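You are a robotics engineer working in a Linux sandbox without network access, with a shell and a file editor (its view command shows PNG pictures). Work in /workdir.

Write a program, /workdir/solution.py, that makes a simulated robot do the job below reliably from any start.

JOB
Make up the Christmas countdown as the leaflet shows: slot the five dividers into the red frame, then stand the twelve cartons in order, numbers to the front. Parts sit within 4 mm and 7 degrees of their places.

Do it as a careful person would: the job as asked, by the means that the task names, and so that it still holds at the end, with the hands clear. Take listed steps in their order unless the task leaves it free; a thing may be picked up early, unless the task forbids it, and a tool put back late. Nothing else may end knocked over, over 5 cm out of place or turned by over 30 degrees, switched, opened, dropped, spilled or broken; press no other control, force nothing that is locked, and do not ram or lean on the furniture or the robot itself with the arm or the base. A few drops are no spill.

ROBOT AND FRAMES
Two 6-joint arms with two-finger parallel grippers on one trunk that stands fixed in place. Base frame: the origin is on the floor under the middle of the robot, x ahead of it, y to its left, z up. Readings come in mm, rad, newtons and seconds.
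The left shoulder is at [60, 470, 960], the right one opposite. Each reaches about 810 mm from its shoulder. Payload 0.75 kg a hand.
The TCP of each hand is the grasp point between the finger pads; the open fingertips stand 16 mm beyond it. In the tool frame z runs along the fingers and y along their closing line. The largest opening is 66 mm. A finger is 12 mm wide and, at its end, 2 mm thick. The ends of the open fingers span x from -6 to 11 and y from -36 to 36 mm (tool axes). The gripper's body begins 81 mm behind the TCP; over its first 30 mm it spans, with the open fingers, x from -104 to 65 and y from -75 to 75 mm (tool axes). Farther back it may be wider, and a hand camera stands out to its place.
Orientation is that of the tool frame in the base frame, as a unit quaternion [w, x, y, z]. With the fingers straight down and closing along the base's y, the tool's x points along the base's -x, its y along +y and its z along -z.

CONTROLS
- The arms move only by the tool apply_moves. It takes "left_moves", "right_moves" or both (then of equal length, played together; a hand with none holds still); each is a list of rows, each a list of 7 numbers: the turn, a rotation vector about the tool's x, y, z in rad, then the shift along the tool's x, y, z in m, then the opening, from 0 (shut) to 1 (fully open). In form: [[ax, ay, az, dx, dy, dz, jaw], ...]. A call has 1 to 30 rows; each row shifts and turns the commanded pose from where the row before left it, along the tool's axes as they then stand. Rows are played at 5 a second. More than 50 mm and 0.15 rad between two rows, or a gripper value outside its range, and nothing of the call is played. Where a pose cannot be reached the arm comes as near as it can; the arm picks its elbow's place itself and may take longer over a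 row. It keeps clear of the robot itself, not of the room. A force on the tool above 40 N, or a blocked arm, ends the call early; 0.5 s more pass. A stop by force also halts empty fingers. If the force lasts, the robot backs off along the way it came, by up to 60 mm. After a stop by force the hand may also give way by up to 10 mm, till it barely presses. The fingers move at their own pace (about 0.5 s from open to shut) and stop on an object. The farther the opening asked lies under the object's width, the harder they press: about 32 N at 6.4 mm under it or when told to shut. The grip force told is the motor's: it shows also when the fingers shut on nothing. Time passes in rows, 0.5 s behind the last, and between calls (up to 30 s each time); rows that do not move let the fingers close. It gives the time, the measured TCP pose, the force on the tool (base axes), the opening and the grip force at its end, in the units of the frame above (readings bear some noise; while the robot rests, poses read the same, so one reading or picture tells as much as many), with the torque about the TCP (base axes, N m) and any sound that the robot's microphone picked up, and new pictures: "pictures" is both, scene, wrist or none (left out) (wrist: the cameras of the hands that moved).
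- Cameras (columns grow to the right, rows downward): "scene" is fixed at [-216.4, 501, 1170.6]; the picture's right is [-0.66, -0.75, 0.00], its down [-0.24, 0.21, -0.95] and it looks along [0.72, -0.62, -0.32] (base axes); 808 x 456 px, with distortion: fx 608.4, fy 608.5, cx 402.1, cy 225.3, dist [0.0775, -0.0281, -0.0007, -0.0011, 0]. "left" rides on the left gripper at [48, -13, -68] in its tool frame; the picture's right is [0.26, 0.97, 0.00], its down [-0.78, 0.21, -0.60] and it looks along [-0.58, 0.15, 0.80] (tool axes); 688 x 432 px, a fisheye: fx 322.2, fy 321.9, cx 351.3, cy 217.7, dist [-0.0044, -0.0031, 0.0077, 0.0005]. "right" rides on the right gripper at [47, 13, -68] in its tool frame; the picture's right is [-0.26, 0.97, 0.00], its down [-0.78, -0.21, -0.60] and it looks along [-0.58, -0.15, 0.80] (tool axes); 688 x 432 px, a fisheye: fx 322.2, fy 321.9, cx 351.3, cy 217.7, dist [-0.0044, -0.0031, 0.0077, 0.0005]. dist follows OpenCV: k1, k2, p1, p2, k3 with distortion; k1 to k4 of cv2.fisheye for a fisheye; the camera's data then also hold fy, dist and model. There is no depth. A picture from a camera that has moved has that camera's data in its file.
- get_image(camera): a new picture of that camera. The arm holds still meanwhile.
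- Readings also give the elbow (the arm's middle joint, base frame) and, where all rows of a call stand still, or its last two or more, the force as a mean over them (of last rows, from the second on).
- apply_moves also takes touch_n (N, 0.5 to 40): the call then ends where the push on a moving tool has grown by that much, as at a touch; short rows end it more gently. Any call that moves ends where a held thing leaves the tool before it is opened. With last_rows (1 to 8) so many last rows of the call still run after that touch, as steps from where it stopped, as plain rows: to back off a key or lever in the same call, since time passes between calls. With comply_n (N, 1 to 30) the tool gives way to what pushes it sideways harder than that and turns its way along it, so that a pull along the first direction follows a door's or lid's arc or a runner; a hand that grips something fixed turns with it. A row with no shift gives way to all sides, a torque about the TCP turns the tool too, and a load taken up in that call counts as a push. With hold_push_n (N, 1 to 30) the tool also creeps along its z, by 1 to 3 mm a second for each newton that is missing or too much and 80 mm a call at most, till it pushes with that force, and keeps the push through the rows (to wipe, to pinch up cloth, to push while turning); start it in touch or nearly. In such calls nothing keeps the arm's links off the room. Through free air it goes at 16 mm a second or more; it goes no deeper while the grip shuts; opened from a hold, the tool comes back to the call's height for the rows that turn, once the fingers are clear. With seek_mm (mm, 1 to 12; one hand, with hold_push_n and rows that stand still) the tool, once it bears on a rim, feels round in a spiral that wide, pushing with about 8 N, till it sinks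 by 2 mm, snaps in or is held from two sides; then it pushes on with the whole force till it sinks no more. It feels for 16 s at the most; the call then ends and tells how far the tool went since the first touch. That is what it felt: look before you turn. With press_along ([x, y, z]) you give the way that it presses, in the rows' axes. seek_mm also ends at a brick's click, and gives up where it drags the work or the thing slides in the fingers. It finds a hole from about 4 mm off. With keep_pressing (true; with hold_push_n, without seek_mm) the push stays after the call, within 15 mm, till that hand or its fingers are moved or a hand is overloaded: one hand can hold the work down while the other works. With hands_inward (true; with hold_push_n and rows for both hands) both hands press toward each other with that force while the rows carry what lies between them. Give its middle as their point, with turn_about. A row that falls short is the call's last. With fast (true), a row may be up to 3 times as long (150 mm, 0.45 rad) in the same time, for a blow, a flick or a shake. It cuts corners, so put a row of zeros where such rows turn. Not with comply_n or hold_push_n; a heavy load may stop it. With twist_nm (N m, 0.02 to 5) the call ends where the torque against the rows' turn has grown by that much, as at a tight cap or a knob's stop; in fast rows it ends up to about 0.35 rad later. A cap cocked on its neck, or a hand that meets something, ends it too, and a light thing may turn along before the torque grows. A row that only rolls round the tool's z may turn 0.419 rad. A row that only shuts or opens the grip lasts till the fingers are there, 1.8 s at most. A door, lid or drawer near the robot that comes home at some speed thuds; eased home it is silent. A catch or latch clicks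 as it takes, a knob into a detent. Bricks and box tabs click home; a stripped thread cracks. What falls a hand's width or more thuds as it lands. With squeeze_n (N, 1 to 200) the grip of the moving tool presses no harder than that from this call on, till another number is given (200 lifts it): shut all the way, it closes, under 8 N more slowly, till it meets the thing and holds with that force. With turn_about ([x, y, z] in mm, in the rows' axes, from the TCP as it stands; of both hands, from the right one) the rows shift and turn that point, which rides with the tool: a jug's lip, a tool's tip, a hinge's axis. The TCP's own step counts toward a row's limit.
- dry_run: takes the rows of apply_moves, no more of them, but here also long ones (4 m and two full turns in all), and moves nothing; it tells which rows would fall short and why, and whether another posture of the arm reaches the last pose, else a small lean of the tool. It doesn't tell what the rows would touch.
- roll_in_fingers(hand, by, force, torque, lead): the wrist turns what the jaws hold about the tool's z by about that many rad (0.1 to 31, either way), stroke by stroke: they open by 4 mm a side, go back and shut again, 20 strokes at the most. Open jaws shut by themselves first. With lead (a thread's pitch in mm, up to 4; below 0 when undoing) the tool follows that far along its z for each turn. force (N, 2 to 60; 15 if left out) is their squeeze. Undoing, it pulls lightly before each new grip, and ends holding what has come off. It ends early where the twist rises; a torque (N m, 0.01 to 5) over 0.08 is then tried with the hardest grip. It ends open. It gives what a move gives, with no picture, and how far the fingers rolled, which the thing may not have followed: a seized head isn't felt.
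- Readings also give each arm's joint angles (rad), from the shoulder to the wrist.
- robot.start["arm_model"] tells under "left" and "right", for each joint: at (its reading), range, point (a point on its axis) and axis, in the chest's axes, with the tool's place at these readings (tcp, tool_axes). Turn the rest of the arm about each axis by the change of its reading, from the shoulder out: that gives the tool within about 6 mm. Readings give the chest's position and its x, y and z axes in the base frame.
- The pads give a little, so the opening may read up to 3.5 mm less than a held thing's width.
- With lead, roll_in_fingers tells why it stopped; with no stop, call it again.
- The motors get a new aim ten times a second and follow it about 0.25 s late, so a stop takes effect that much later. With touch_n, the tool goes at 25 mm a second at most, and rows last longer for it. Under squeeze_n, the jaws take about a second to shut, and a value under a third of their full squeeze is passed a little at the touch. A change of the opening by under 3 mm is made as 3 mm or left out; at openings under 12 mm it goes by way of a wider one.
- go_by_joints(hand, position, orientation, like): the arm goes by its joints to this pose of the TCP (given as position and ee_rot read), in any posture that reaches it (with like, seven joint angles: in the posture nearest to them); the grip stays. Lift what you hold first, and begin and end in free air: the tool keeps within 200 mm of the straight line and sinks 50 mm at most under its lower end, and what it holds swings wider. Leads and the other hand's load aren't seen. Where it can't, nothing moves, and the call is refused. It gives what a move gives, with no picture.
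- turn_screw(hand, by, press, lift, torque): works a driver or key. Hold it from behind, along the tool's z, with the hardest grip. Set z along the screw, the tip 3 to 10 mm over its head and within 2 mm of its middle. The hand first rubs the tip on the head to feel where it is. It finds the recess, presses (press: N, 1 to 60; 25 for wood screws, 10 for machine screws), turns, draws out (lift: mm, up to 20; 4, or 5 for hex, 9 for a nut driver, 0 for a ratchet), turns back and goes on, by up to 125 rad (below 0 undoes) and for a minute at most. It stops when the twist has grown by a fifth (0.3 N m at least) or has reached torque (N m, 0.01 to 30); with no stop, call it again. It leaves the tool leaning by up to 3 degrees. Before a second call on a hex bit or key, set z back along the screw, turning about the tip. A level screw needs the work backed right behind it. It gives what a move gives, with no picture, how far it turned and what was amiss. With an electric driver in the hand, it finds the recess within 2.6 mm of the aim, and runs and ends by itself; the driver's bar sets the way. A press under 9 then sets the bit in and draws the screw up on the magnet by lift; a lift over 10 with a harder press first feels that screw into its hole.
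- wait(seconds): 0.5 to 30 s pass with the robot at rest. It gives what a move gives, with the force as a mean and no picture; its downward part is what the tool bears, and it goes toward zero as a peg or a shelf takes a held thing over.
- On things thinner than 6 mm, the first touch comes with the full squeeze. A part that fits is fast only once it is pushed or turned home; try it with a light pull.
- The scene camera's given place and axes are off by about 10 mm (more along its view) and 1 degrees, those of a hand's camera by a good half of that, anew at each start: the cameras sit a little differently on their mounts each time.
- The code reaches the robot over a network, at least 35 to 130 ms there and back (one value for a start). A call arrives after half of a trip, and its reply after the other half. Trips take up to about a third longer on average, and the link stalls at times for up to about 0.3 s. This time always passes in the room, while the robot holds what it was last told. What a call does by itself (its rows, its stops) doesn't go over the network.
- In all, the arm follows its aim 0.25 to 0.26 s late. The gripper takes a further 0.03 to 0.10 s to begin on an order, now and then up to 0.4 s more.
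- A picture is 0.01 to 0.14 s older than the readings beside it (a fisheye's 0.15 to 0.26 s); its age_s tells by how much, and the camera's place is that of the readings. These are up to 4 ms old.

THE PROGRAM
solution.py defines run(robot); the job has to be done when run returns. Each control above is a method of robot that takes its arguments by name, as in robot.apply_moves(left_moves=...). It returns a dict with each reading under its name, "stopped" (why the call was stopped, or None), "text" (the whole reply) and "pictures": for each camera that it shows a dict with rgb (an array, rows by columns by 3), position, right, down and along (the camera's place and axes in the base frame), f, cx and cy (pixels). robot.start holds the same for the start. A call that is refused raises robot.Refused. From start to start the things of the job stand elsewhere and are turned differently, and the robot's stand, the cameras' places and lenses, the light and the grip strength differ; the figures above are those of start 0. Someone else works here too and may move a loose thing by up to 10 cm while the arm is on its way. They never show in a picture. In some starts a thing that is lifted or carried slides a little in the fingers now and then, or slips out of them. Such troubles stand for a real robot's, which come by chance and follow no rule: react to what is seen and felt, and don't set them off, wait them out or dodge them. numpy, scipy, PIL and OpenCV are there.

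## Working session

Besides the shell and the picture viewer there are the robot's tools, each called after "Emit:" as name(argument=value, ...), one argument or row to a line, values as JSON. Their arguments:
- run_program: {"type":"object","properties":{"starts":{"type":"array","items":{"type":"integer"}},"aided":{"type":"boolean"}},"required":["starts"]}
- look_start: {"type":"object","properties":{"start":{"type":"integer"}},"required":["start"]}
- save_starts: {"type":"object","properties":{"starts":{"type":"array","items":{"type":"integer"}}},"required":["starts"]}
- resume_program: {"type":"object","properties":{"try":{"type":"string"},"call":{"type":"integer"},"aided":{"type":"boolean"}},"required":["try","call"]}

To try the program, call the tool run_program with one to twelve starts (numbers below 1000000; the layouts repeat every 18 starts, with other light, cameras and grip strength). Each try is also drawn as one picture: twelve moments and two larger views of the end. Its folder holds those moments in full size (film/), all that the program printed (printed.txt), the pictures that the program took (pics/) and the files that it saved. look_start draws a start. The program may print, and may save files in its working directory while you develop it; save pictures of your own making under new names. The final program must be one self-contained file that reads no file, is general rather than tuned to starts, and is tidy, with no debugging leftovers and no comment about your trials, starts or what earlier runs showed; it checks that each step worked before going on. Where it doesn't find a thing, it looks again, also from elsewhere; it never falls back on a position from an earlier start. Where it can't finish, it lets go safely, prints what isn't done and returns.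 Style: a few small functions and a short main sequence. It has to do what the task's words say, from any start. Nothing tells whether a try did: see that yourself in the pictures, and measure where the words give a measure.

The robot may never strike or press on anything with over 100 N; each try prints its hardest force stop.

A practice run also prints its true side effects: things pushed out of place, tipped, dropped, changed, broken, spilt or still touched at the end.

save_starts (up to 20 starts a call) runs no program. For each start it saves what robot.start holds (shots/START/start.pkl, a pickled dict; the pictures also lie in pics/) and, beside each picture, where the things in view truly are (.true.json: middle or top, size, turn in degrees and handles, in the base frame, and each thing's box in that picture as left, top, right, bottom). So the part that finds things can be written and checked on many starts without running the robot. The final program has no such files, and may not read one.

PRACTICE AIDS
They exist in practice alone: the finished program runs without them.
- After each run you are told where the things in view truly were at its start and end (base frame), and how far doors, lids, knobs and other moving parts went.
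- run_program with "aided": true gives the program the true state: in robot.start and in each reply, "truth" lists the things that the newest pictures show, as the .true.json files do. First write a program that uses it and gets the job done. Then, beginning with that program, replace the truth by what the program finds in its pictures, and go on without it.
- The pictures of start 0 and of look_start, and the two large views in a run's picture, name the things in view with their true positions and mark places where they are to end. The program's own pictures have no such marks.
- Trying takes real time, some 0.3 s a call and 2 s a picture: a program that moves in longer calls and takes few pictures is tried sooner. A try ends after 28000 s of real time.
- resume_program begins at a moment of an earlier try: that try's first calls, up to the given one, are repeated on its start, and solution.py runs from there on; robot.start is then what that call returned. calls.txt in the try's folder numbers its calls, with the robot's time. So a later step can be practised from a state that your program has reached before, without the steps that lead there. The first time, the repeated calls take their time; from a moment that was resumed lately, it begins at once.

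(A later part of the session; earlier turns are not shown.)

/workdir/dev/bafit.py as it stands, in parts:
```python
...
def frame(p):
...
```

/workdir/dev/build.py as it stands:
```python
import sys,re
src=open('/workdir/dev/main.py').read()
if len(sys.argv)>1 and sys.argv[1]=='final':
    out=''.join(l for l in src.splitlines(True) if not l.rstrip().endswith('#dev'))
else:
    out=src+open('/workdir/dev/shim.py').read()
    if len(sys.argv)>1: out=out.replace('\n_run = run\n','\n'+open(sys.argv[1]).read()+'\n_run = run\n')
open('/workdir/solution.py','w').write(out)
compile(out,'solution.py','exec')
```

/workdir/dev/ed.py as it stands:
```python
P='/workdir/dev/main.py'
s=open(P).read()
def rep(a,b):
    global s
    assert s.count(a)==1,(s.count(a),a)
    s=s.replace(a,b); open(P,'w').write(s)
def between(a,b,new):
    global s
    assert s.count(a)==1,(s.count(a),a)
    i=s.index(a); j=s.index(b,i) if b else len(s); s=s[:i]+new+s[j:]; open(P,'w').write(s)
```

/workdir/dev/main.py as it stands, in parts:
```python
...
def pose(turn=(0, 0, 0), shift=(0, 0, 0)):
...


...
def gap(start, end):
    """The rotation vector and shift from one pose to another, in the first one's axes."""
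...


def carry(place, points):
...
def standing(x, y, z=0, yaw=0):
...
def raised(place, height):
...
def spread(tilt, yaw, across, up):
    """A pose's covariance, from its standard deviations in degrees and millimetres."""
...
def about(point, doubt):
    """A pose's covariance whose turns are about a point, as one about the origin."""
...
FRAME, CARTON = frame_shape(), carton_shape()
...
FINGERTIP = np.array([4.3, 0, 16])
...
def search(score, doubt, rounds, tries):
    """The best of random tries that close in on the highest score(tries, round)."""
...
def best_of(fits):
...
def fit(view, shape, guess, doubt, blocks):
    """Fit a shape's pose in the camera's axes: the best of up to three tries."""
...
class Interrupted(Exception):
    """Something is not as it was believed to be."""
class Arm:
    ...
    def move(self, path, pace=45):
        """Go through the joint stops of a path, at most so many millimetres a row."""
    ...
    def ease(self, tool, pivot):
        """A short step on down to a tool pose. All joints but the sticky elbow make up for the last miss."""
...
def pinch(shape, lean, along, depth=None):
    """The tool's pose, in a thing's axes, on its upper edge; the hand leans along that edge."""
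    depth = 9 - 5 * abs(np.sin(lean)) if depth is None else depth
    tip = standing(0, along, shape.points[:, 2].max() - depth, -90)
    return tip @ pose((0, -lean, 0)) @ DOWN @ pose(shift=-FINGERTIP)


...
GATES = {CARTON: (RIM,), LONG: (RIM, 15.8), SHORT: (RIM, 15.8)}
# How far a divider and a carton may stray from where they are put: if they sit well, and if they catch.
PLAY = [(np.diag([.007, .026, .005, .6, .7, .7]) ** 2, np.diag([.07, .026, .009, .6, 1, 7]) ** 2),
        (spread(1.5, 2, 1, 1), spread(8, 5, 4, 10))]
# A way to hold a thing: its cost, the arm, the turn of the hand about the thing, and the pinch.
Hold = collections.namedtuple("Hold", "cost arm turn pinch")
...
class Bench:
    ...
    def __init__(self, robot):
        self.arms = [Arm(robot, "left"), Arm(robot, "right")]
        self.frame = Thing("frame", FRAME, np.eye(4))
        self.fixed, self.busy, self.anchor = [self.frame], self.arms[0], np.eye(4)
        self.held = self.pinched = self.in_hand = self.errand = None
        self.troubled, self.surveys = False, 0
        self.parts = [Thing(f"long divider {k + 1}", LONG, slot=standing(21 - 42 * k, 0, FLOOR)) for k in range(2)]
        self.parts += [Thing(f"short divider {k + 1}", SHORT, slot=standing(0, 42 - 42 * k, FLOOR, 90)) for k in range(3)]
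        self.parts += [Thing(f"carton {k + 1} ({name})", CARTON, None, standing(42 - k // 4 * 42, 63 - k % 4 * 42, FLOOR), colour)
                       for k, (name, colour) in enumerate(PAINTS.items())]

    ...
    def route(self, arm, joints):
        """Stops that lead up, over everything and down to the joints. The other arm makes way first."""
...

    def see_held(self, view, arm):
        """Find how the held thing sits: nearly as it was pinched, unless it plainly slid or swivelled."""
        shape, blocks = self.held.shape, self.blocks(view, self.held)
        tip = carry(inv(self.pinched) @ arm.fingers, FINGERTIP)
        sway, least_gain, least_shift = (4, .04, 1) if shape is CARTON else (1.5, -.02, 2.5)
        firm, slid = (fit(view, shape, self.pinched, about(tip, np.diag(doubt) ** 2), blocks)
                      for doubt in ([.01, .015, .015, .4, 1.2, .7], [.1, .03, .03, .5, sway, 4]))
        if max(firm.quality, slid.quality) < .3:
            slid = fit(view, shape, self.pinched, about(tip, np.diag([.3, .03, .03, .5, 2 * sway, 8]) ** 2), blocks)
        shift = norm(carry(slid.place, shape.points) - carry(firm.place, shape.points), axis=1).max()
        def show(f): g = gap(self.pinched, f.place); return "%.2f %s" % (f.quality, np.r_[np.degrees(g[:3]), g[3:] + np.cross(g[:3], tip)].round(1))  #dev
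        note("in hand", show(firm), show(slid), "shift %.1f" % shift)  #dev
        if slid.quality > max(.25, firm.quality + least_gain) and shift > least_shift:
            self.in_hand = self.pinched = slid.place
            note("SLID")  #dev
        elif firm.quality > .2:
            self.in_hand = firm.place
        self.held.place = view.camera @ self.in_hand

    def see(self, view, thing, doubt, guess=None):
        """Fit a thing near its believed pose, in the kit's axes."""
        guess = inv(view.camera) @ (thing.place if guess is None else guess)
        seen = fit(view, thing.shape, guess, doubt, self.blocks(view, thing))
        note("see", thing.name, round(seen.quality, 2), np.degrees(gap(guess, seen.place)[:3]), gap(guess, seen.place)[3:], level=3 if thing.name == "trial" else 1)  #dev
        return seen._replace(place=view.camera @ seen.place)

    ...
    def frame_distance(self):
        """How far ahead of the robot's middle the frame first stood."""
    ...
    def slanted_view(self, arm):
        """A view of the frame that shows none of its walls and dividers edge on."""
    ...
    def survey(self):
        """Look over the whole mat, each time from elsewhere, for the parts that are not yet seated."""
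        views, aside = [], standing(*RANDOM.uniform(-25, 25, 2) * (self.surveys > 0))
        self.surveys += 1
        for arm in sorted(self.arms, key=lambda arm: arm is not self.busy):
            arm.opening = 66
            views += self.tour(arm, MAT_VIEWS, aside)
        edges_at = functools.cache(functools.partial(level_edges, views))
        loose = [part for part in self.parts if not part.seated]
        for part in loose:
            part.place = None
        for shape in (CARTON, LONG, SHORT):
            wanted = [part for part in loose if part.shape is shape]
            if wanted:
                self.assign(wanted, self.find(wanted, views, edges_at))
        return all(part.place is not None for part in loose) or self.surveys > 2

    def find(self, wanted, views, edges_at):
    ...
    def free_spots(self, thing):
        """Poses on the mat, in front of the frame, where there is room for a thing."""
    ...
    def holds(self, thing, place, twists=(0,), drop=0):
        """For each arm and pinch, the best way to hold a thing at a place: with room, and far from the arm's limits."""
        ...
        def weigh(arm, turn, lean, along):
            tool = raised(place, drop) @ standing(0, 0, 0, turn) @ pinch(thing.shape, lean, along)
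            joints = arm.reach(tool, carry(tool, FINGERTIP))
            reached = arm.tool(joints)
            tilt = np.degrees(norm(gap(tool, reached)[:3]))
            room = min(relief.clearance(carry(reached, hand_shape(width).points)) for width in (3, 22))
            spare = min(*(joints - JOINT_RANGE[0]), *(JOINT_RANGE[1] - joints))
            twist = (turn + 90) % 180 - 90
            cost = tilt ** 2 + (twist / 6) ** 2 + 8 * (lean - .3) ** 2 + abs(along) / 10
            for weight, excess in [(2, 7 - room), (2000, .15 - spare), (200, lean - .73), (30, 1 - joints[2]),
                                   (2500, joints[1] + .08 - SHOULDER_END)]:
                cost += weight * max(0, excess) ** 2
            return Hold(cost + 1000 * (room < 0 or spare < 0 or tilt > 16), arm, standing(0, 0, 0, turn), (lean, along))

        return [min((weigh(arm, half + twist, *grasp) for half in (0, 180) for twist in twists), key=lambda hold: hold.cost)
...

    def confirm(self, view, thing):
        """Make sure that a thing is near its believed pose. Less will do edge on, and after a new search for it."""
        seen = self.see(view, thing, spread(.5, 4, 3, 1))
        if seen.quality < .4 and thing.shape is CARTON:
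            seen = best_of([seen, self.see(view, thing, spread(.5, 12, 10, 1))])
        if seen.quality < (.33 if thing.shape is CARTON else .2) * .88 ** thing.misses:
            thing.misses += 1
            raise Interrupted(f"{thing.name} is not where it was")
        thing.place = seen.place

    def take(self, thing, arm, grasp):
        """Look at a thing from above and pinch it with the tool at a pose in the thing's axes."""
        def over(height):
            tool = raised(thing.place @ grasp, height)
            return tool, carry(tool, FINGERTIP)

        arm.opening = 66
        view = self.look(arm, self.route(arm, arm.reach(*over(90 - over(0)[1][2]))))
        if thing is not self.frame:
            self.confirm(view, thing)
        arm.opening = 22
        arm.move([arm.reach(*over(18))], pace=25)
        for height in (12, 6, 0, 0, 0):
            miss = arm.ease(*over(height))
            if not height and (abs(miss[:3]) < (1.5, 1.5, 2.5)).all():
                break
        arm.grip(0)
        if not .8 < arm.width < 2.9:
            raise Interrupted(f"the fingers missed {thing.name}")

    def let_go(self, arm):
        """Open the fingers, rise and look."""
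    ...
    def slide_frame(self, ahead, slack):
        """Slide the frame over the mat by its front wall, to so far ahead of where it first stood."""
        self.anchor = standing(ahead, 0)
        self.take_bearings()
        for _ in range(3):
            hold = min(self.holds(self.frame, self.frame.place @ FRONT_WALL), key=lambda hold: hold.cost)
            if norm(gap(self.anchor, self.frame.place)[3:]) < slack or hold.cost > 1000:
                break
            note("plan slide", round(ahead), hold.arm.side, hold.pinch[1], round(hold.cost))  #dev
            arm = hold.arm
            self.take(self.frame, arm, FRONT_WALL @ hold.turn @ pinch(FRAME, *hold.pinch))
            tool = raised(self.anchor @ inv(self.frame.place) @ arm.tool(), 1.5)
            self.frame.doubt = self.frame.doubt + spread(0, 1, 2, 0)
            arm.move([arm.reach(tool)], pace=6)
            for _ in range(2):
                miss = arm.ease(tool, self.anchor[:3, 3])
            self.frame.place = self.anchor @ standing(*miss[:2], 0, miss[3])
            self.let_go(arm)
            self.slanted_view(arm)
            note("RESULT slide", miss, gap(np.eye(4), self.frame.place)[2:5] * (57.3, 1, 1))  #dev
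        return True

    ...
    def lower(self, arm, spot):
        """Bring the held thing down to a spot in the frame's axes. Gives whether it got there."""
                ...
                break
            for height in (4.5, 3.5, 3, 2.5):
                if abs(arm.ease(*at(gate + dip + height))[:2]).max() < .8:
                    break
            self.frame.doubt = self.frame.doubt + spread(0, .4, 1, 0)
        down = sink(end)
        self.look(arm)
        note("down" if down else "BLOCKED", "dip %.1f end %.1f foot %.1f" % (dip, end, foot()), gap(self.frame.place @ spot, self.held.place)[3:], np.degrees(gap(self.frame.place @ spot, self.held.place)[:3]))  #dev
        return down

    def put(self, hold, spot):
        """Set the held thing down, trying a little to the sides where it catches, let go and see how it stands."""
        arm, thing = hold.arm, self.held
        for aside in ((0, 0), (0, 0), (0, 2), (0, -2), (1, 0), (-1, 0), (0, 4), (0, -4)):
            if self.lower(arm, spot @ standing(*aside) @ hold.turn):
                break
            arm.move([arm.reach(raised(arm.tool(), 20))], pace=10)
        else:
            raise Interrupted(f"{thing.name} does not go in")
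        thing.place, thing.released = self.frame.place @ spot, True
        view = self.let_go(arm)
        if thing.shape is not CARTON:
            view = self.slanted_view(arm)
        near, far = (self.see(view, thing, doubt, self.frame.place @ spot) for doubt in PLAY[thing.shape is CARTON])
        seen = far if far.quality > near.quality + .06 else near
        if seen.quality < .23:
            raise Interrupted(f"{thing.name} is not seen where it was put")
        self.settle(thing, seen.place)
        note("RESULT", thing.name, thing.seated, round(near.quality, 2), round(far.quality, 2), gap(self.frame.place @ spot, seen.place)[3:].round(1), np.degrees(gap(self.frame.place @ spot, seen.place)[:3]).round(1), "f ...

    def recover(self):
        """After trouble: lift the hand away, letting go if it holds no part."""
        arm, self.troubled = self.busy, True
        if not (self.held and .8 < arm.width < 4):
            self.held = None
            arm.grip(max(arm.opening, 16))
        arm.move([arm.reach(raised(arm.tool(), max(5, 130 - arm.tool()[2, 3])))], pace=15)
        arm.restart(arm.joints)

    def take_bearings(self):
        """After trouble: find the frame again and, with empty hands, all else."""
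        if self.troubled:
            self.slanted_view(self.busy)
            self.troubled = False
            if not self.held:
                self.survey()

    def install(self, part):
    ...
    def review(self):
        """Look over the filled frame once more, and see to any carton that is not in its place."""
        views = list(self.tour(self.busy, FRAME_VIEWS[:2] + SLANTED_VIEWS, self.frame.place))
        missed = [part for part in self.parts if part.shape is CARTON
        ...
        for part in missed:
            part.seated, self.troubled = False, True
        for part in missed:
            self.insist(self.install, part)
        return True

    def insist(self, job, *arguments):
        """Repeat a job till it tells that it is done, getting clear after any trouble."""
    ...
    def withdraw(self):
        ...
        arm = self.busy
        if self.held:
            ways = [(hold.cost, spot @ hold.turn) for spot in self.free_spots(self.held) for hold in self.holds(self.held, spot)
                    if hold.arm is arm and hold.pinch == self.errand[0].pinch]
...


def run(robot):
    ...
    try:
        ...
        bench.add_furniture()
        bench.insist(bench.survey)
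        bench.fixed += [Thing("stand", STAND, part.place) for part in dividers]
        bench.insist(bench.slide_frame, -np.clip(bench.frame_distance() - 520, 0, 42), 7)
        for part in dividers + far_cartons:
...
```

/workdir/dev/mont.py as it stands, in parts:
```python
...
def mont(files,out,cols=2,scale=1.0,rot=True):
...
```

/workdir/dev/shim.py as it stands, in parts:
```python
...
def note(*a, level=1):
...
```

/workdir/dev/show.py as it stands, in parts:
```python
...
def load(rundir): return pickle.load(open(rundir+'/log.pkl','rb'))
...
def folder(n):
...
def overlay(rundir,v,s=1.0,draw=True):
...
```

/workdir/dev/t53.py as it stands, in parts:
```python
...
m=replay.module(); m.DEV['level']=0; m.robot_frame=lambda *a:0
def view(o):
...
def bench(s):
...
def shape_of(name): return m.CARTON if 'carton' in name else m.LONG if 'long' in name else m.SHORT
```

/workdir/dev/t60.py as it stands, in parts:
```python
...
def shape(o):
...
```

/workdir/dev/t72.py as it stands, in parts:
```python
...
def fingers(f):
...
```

```bash
cd /workdir/dev; cat > t78.py <<'E'
from t53 import *
from numpy.linalg import inv,norm
import time
out,_=pickle.load(open(f'hv/{sys.argv[1]}.pkl','rb')); calls=list(map(int,sys.argv[2:])); ims=[]
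for o in out:
    if o['call'] not in calls: continue
    v=view(o); shape=shape_of(o['name']); prior=o['prior']; tip=m.carry(inv(prior)@o['fingers'],m.FINGERTIP); R=[]; t=time.time()
    for sw in (-40,-30,-20,-10,0,10,20,30,40):
        for dz in (0,-5):
            g=prior@m.pose((np.radians(sw),0,0),tip)@m.pose(shift=-tip+(0,0,dz)); v.drawn=[]
            f=m.fit(v,shape,g,m.about(tip,np.diag([.1,.03,.03,.5,4,4])**2),o['blocks']); d=m.gap(prior,f.place)
            R.append((f.quality,sw,dz,np.r_[np.degrees(d[:3]),m.carry(inv(prior)@f.place,tip)-tip].round(1),v.drawn))
    R.sort(key=lambda r:-r[0]); print(o['call'],'%.1fs'%(time.time()-t),'tip',tip.round(1),'cam',inv(prior)[:3,3].round())
    for r in R[:6]: print('   %.2f'%r[0],*r[1:4])
    im=show.overlay(show.folder(o['run']),dict(call=o['call'],drawn=R[0][4]),2.2); ims.append(im[430:,400:1000])
show.mont(ims,'a.png',3,1,False)
E
python t78.py 26_504 790 793 808 823 841 861
```

```text
790 1.4s tip [ 0.  -0.5 52.4] cam [-12.  95.  75.]
   0.62 0 -5 [ 2.2 -0.1  0.3 -0.1  0.5 -4.9]
   0.61 -10 -5 [ 2.2 -0.1  0.3 -0.1  0.5 -4.9]
   0.61 0 0 [ 2.2 -0.   0.3 -0.1  0.6 -4.9]
   0.44 -10 0 [13.   0.8 -2.3 -0.3 -3.5 -9.5]
   0.40 10 -5 [13.3  1.  -1.9 -0.2 -3.1 -9.3]
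   0.40 20 -5 [ 29.    2.4   0.1   0.8  -4.4 -15.4]
793 1.2s tip [ 0.  -0.5 52.4] cam [-12.  95.  75.]
   0.63 0 -5 [ 2.2 -0.1  0.2 -0.1  0.4 -4.9]
   0.63 0 0 [ 2.2 -0.1  0.2 -0.1  0.4 -4.9]
   0.62 -10 0 [ 2.2 -0.1  0.2 -0.1  0.4 -4.9]
   0.62 -10 -5 [ 2.2 -0.1  0.2 -0.1  0.4 -4.9]
   0.62 -20 -5 [ 2.2 -0.1  0.2 -0.   0.4 -4.9]
   0.42 30 -5 [ 28.9   2.1   0.1   0.3  -1.3 -14. ]
808 1.4s tip [ 0.  -0.5 52.4] cam [-12.  95.  75.]
   0.58 0 -5 [ 2.2  1.3  0.2 -0.1  0.7 -4.8]
   0.58 -10 -5 [ 2.2  1.3  0.2 -0.1  0.7 -4.8]
   0.58 -10 0 [ 2.2  1.3  0.2 -0.1  0.7 -4.8]
   0.48 -20 -5 [ 1.3  1.3 -0.2 -0.2  0.8 -4.5]
   0.46 10 0 [13.1  1.9 -2.  -0.5 -2.3 -9. ]
   0.46 10 -5 [13.1  1.9 -2.  -0.5 -2.4 -9. ]
823 1.3s tip [ 0.  -0.5 52.4] cam [-12.  95.  75.]
   0.49 0 -5 [-4.8  1.1  0.3 -0.2  0.  -4.1]
   0.49 -10 -5 [-4.9  1.1  0.3 -0.2 -0.  -4.1]
   0.49 -10 0 [-5.   1.1  0.3 -0.2  0.1 -4. ]
   0.49 -20 -5 [-5.   1.1  0.3 -0.2  0.  -4.1]
   0.49 -30 -5 [-4.9  1.1  0.3 -0.2 -0.  -4.1]
   0.48 -20 0 [-5.1  1.1  0.3 -0.2  0.  -4.1]
841 1.4s tip [ 0.  -0.5 52.4] cam [-12.  95.  75.]
   0.49 0 0 [-8.   1.6 -0.1 -0.2 -0.2 -3.8]
   0.49 -10 0 [-8.2  1.6 -0.1 -0.2 -0.2 -3.8]
   0.49 -30 0 [-8.3  1.6 -0.1 -0.2 -0.3 -3.8]
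   0.49 0 -5 [-8.1  1.6 -0.1 -0.2 -0.2 -3.8]
   0.49 -10 -5 [-8.2  1.6 -0.1 -0.2 -0.2 -3.8]
   0.35 -20 -5 [-13.9   1.7  -0.7  -0.4   0.6  -2.6]
861 1.4s tip [ 0.  -0.5 52.4] cam [-12.  95.  75.]
   0.58 -30 0 [-8.1 -7.8  0.7  0.4 -0.2 -3.7]
   0.58 -20 0 [-8.1 -7.8  0.7  0.4 -0.2 -3.7]
   0.58 0 -5 [-8.  -7.8  0.7  0.4 -0.2 -3.7]
   0.58 -30 -5 [-8.1 -7.8  0.7  0.4 -0.3 -3.7]
   0.58 -10 -5 [-8.  -7.8  0.7  0.4 -0.2 -3.7]
   0.58 -20 -5 [-8.1 -7.8  0.7  0.4 -0.2 -3.7]
```

View /workdir/dev/a.png

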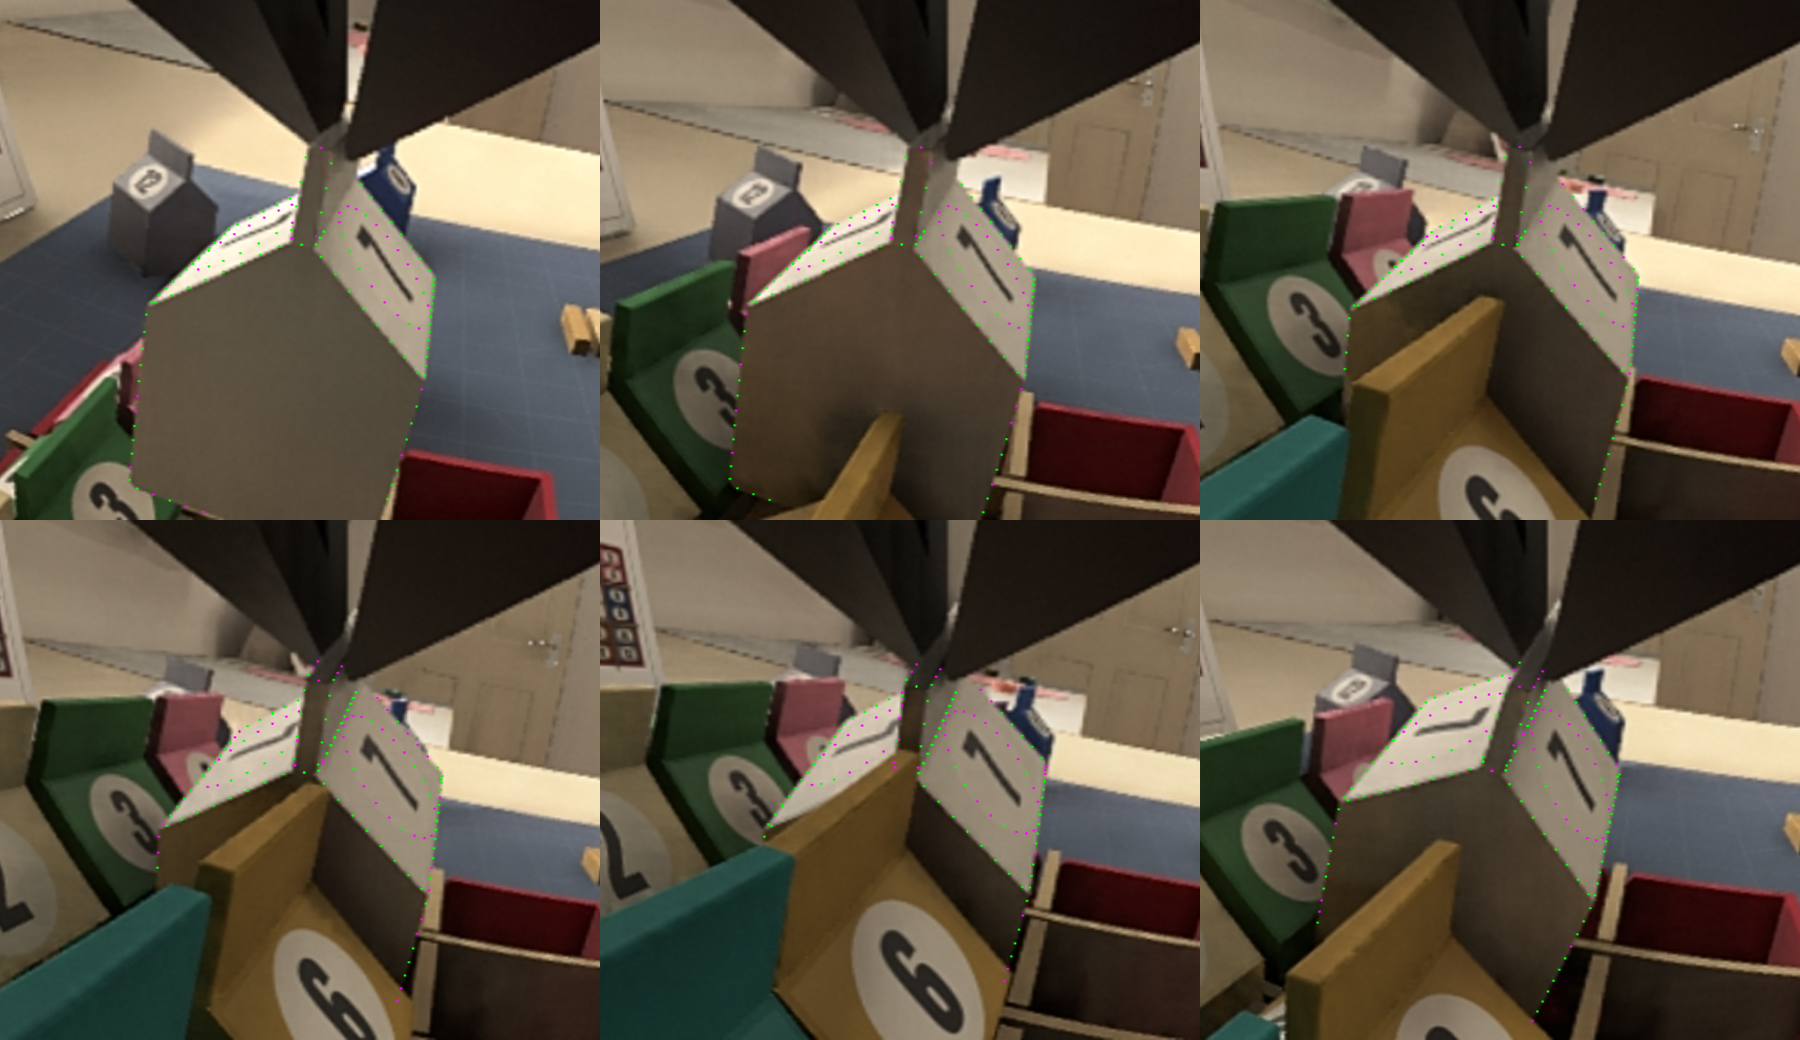

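```bash
cd /workdir/dev; cat > t79.py <<'E'
from t53 import *
from numpy.linalg import inv,norm
from multiprocessing import Pool
import t72
def job(f):
    m.RANDOM=np.random.default_rng(0); out,_=pickle.load(open(f,'rb')); new=f.split('/')[1].startswith('26'); F=None if new else t72.fingers(f); res=[]
    for k,o in enumerate(out):
        if o['n']>1 or ('carton' in o['name'] and k%2): continue
        fi=o['fingers'] if new else F[o['side']]
        v=view(dict(o,fingers=fi)); shape=shape_of(o['name']); sway=4 if shape is m.CARTON else 1.5
        nw=fi@inv(o['fingers'])@o['prior']; prior=nw@m.pose(shift=m.gap(nw,o['prior'])[3:]*(0,1,1))
        tip=m.carry(inv(prior)@fi,m.FINGERTIP); got=[]
        for wrong in (np.eye(4),m.pose(shift=(0,0,5.5)),m.pose((.15,0,0),tip+(0,0,3))@m.pose(shift=-tip)):
            p=prior@wrong; tp=m.carry(inv(p)@fi,m.FINGERTIP)
            firm=m.fit(v,shape,p,m.about(tp,np.diag([.01,.015,.015,.4,1.2,.7])**2),o['blocks'])
            G=[(s,0,d) for s in (0,-.15,.15) for d in (0,5)]+([] if shape is m.CARTON else [(0,-7,0),(0,7,0)])
            L=[m.fit(v,shape,p@m.pose((s,0,0),tp-(0,a,d))@m.pose(shift=-tp),m.about(tp,np.diag([.1,.03,.03,.5,sway,4])**2),o['blocks']) for s,a,d in G]
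            got.append([(x.quality,x.place) for x in [firm]+L])
        res.append((o['name'],o['run'],o['call'],prior,got))
    return res
if __name__=='__main__':
  with Pool(2) as p: R=sum(p.map(job,sorted(glob.glob('hv/*.pkl')),1),[])
  pickle.dump(R,open('t79.pkl','wb'))
E
OMP_NUM_THREADS=1 timeout 575 python t79.py > /dev/null; cat > t80.py <<'E'
from t53 import *
from numpy.linalg import inv,norm
R=pickle.load(open('t79.pkl','rb'))
def D(shape,a,b): return norm(m.carry(a,shape.points)-m.carry(b,shape.points),axis=1).max()
def choose(shape,fits,use,pen):
    gain,least=(.04,1) if shape is m.CARTON else (-.02,2.5); q0,p0=fits[0]
    q,p=max((fits[1+k] for k in use),key=lambda f:f[0]-pen*D(shape,f[1],p0))
    return (q,p) if q>max(.25,q0+gain) and D(shape,p,p0)>least else (q0,p0)
for t in ('carton','long','short'):
    r=[x for x in R if t in x[0] and not (x[1]=='26_504' and t=='short' and x[2]<500)]; shape=shape_of(t); print(t,len(r))
    ref=[choose(shape,x[4][0],range(6),.005)[1] if t=='carton' else choose(shape,x[4][0],[0],0)[1] for x in r]
    for use,pen in [([0],0),([0,1],.005),(range(6),0),(range(6),.005),(range(6),.01)]+([] if t=='carton' else [([0,1,6,7],.005),([0,1,6,7],.01)]):
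        E=np.array([[D(shape,choose(shape,f,use,pen)[1],a) for f in x[4]] for x,a in zip(r,ref)])
        print('  ',list(use),pen,'>3:',(E>3).sum(0),'>6:',(E>6).sum(0),'mean',E.mean(0))
for x in R:
    if x[1]=='26_504' and 'short' in x[0]: print(x[:3],[(round(q,2),m.gap(x[3],p)[3:].round(1)) for q,p in np.array(x[4][0],object)[[0,1,7,8]]])
E
python t80.py
```

```text
carton 113
   [0] 0 >3: [0 1 2] >6: [0 0 2] mean [0.   0.23 0.37]
   [0, 1] 0.005 >3: [0 1 1] >6: [0 0 1] mean [0.   0.25 0.27]
   [0, 1, 2, 3, 4, 5] 0 >3: [0 1 0] >6: [0 0 0] mean [0.   0.25 0.21]
   [0, 1, 2, 3, 4, 5] 0.005 >3: [0 1 0] >6: [0 0 0] mean [0.   0.25 0.2 ]
   [0, 1, 2, 3, 4, 5] 0.01 >3: [0 1 0] >6: [0 0 0] mean [0.   0.25 0.2 ]
long 34
   [0] 0 >3: [0 8 7] >6: [0 2 1] mean [0.   2.27 2.46]
   [0, 1] 0.005 >3: [ 1  4 14] >6: [0 1 2] mean [0.12 1.83 3.33]
   [0, 1, 2, 3, 4, 5] 0 >3: [6 9 8] >6: [0 1 2] mean [1.16 2.16 2.11]
   [0, 1, 2, 3, 4, 5] 0.005 >3: [ 1  4 11] >6: [0 1 3] mean [0.43 1.93 2.61]
   [0, 1, 2, 3, 4, 5] 0.01 >3: [ 1  6 12] >6: [0 1 4] mean [0.43 2.14 2.86]
   [0, 1, 6, 7] 0.005 >3: [ 1  5 16] >6: [0 2 5] mean [0.18 1.96 3.65]
   [0, 1, 6, 7] 0.01 >3: [ 1  5 18] >6: [0 1 8] mean [0.18 1.98 4.73]
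short 49
   [0] 0 >3: [ 0  7 11] >6: [0 3 9] mean [0.   1.82 3.58]
   [0, 1] 0.005 >3: [2 3 9] >6: [0 0 1] mean [0.17 1.21 2.07]
   [0, 1, 2, 3, 4, 5] 0 >3: [11  8  6] >6: [1 0 0] mean [1.22 1.58 1.58]
   [0, 1, 2, 3, 4, 5] 0.005 >3: [ 5  7 15] >6: [0 0 3] mean [0.48 1.53 2.39]
   [0, 1, 2, 3, 4, 5] 0.01 >3: [ 3  5 20] >6: [0 0 7] mean [0.31 1.4  2.91]
   [0, 1, 6, 7] 0.005 >3: [ 4  3 11] >6: [0 1 1] mean [0.32 1.29 2.17]
   [0, 1, 6, 7] 0.01 >3: [ 2  4 10] >6: [0 1 1] mean [0.18 1.39 2.17]
('short divider 1', '26_504', 225) [(np.float64(0.31), array([-0.1, -0.3,  0.1])), (np.float64(0.33), array([-0.2, -0.6,  0.6])), (np.float64(0.32), array([-0.2,  6.6,  0.5])), (np.float64(0.5), array([-0.1, -7. ,  0.3]))]
('short divider 2', '26_504', 398) [(np.float64(0.12), array([-0.4,  0.8, -0.1])), (np.float64(0.36), array([ 1. ,  0.9, -1.8])), (np.float64(0.25), array([ 1.1,  5.7, -0.8])), (np.float64(0.4), array([ 0.2, -7.6,  0.8]))]
('short divider 3', '26_504', 521) [(np.float64(0.4), array([ 0.2, -1.7,  0.1])), (np.float64(0.4), array([ 0.2, -1.9,  0.4])), (np.float64(0.31), array([0.4, 4.1, 0.7])), (np.float64(0.42), array([-0.3, -3.4, -2. ]))]
```

```bash
cd /workdir/dev; python - <<'E'
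import glob,re,numpy as np
R=[]
for f in glob.glob('/workdir/runs/02[0-6]_*/notes.txt'):
    for l in open(f):
        if m:=re.search(r'down dip (\S+) end (\S+) foot (\S+) \[(.*?)\]',l):
            o=np.array(m[4].split(),float); R.append((round(float(np.linalg.norm([*o[:2],float(m[3])-float(m[2])])),1),f.split('/')[3],m[1],m[2],m[3]))
print(len(R),sorted(R)[-10:])
E
cat > e18.py <<'E'
from ed import *
between('    def see_held(self, view, arm):','    def see(self, view','''    def see_held(self, view, arm):
        """Find how the held thing sits: nearly as it was pinched, unless it plainly slid or swivelled."""
        shape, blocks = self.held.shape, self.blocks(view, self.held)
        tip, slips = carry(inv(self.pinched) @ arm.fingers, FINGERTIP), SLIPS[shape is CARTON]

        def tried(swivel, along, down, doubt=(.1, .03, .03, .5, slips.sway, 4)):
            guess = self.pinched @ pose((swivel, 0, 0), tip - (0, along, down)) @ pose(shift=-tip)
            return fit(view, shape, guess, about(tip, np.diag(doubt) ** 2), blocks)

        def shift(seen):
            return norm(carry(seen.place, shape.points) - carry(firm.place, shape.points), axis=1).max()

        firm = tried(0, 0, 0, (.01, .015, .015, .4, 1.2, .7))
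        slid = max(itertools.starmap(tried, slips.guesses), key=lambda seen: seen.quality - .005 * shift(seen))
        def show(f): g = gap(self.pinched, f.place); return "%.2f %s" % (f.quality, np.r_[np.degrees(g[:3]), g[3:] + np.cross(g[:3], tip)].round(1))  #dev
        note("in hand", show(firm), show(slid), "shift %.1f" % shift(slid))  #dev
        if slid.quality > max(.25, firm.quality + slips.least_gain) and shift(slid) > slips.least_shift:
            self.in_hand = self.pinched = slid.place
            note("SLID")  #dev
        elif firm.quality > .2:
            self.in_hand = firm.place
        self.held.place = view.camera @ self.in_hand

''')
rep('''# A way to hold a thing:''','''# How a divider and a carton may slip in the fingers: guesses of swivel, shift along and shift down, the
# lengthwise doubt of each, and the gain in quality and the shift from which a slip is believed.
Slips = collections.namedtuple("Slips", "guesses sway least_gain least_shift")
SLIPS = [Slips([(0, 0, 0), (0, 0, 5), (0, -7, 0), (0, 7, 0)], 1.5, -.02, 2.5),
         Slips([(swivel, 0, down) for swivel in (0, -.15, .15) for down in (0, 5)], 4, .04, 1)]
# A way to hold a thing:''')
rep('depth = 9 - 5 * abs(np.sin(lean))','depth = 10.3 - 5 * abs(np.sin(lean))')
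rep('''        for height in (12, 6, 0, 0, 0):
            miss = arm.ease(*over(height))
            if not height and (abs(miss[:3]) < (1.5, 1.5, 2.5)).all():
                break
''','''        for height in (12, 6, *[0] * 6):
            miss = arm.ease(*over(height))
            if not height and abs(miss[:2]).max() < 1.5 and -2.8 < miss[2] < 1.6:
                break
''')
rep('np.clip(bench.frame_distance() - 520, 0, 42)','np.clip(bench.frame_distance() - 520, 0, 39)')
rep('''            return Hold(cost + 1000 * (room < 0 or spare < 0 or tilt > 16), arm, standing(0, 0, 0, turn), (lean, along))
''','''            barred = room < -3 or spare < 0 or tilt > (16 if thing.shape is CARTON else 7)
            return Hold(cost + 1000 * barred, arm, standing(0, 0, 0, turn), (lean, along))
''')
between('    def confirm(self, view, thing):','    def take(self','''    def confirm(self, view, thing):
        """Make sure that a thing is near its believed pose. Less will do edge on, and after a new search for it."""
        seen = self.see(view, thing, spread(.5, 4, 3, 1))
        if seen.quality < .4:
            seen = best_of([seen, self.see(view, thing, spread(.5, 12, 10, 1))])
        enough = (.31 if thing.shape is CARTON else .2) + .015 * norm(gap(thing.place, seen.place)[3:])
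        if seen.quality < enough * .88 ** thing.misses:
            thing.misses += 1
            raise Interrupted(f"{thing.name} is not where it was")
        thing.place = seen.place

''')
rep('''        return down

''','''        return down and norm(gap(raised(self.frame.place @ spot, end - spot[2, 3]), self.held.place)[3:]) < 9

''')
rep('''        for aside in ((0, 0), (0, 0), (0, 2), (0, -2), (1, 0), (-1, 0), (0, 4), (0, -4)):
''','''        for aside in ASIDES[:4] if thing.shape is CARTON else ASIDES:
''')
rep('''        else:
            raise Interrupted(f"{thing.name} does not go in")
''','''        else:
            if thing.shape is CARTON:
                self.errand = self.way_out()
            raise Interrupted(f"{thing.name} does not go in")
''')
rep('''# How far a divider and a carton may stray''','''# How far beside its slot a part is tried in turn where it catches.
ASIDES = [(0, 0), (0, 0), (0, 2), (0, -2), (1, 0), (-1, 0), (0, 4), (0, -4)]
# How far a divider and a carton may stray''')
rep('''    def confirm(self, view, thing):''','''    def way_out(self):
        """How and where the held thing can be set down on the mat."""
        hold = self.errand[0]
        ways = [(other, spot) for spot in self.free_spots(self.held) for other in self.holds(self.held, spot)
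                if other.arm is hold.arm and other.pinch == hold.pinch]
        hold, spot = min(ways, key=lambda way: way[0].cost, default=(hold, standing(-160, 0)))
        return hold, inv(self.frame.place) @ spot

    def confirm(self, view, thing):''')
between('''            ways = [(hold.cost, spot @ hold.turn) for spot in self.free_spots(self.held)''','''            self.let_go(arm)
        arm.move(self.route(arm, arm.home))''','''            hold, spot = self.way_out()
            self.lower(arm, spot @ hold.turn)
''')
rep('''        self.troubled, self.surveys = False, 0
''','''        self.troubled, self.surveyed, self.surveys = False, False, 0
''')
rep('''        self.surveys += 1
''','''        self.surveys += 1
''')
rep('''        return all(part.place is not None for part in loose) or self.surveys > 2
''','''        self.surveyed = True
        return all(part.place is not None for part in loose) or self.surveys > 2
''')
rep('''        arm, self.troubled = self.busy, True
''','''        arm, self.troubled, self.surveyed = self.busy, True, False
''')
rep('''        """After trouble: find the frame again and, with empty hands, all else."""
        if self.troubled:
            self.slanted_view(self.busy)
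            self.troubled = False
            if not self.held:
                self.survey()
''','''        """After trouble: find the frame again and, as soon as the hands are empty, all else."""
        if self.troubled:
            self.slanted_view(self.busy)
            self.troubled = False
        if not (self.surveyed or self.held):
            self.survey()
''')
rep('''            part.seated, self.troubled = False, True
''','''            part.seated = self.surveyed = False
''')
rep('''        bench.insist(bench.survey)
''','''        bench.insist(bench.survey)
''')
E
python e18.py; python build.py; grep -n "def withdraw" -A12 main.py; grep -n "def review" -A12 main.py
```

```text
983 [(4.4, '023_start403', '0.0', '1.0', '2.4'), (4.6, '020_start106', '-0.0', '4.0', '8.6'), (4.8, '021_start213', '0.0', '4.0', '2.6'), (5.3, '021_start210', '-0.0', '6.0', '4.4'), (5.9, '026_start504', '1.7', '5.7', '10.9'), (6.1, '021_start212', '0.1', '6.1', '2.7'), (12.7, '026_start500', '0.0', '4.0', '13.4'), (16.7, '022_start306', '0.0', '6.0', '4.1'), (16.7, '023_start400', '0.0', '4.0', '4.9'), (22.4, '026_start504', '-0.0', '6.0', '14.1')]
1222:    def withdraw(self):
1223-        """Set down what is still held, and bring the hand clear."""
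1224-        arm = self.busy
1225-        if self.held:
1226-            hold, spot = self.way_out()
1227-            self.lower(arm, spot @ hold.turn)
1228-            self.let_go(arm)
1229-        arm.move(self.route(arm, arm.home))
1230-        return True
1231-
1232-
1233-def run(robot):
1234-    bench = Bench(robot)
1198:    def review(self):
1199-        """Look over the filled frame once more, and see to any carton that is not in its place."""
1200-        views = list(self.tour(self.busy, FRAME_VIEWS[:2] + SLANTED_VIEWS, self.frame.place))
1201-        missed = [part for part in self.parts if part.shape is CARTON
1202-                  and best_of(self.see(view, part, spread(1.5, 2, 1, 1)) for view in views).quality < .25]
1203-        for part in missed:
1204-            part.seated = self.surveyed = False
1205-        for part in missed:
1206-            self.insist(self.install, part)
1207-        return True
1208-
1209-    def insist(self, job, *arguments):
1210-        """Repeat a job till it tells that it is done, getting clear after any trouble."""
```

```bash
cd /workdir && ls runs | tail -12 && python dev/build.py && wc -l solution.py dev/main.py && cat dev/build.py
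```

```text
023_start410
023_start411
024_start411
025_start411
026_start400
026_start411
026_start500
026_start501
026_start502
026_start503
026_start504
026_start505
  1292 solution.py
  1253 dev/main.py
  2545 total
import sys,re
src=open('/workdir/dev/main.py').read()
if len(sys.argv)>1 and sys.argv[1]=='final':
    out=''.join(l for l in src.splitlines(True) if not l.rstrip().endswith('#dev'))
else:
    out=src+open('/workdir/dev/shim.py').read()
    if len(sys.argv)>1: out=out.replace('\n_run = run\n','\n'+open(sys.argv[1]).read()+'\n_run = run\n')
open('/workdir/solution.py','w').write(out)
compile(out,'solution.py','exec')
```

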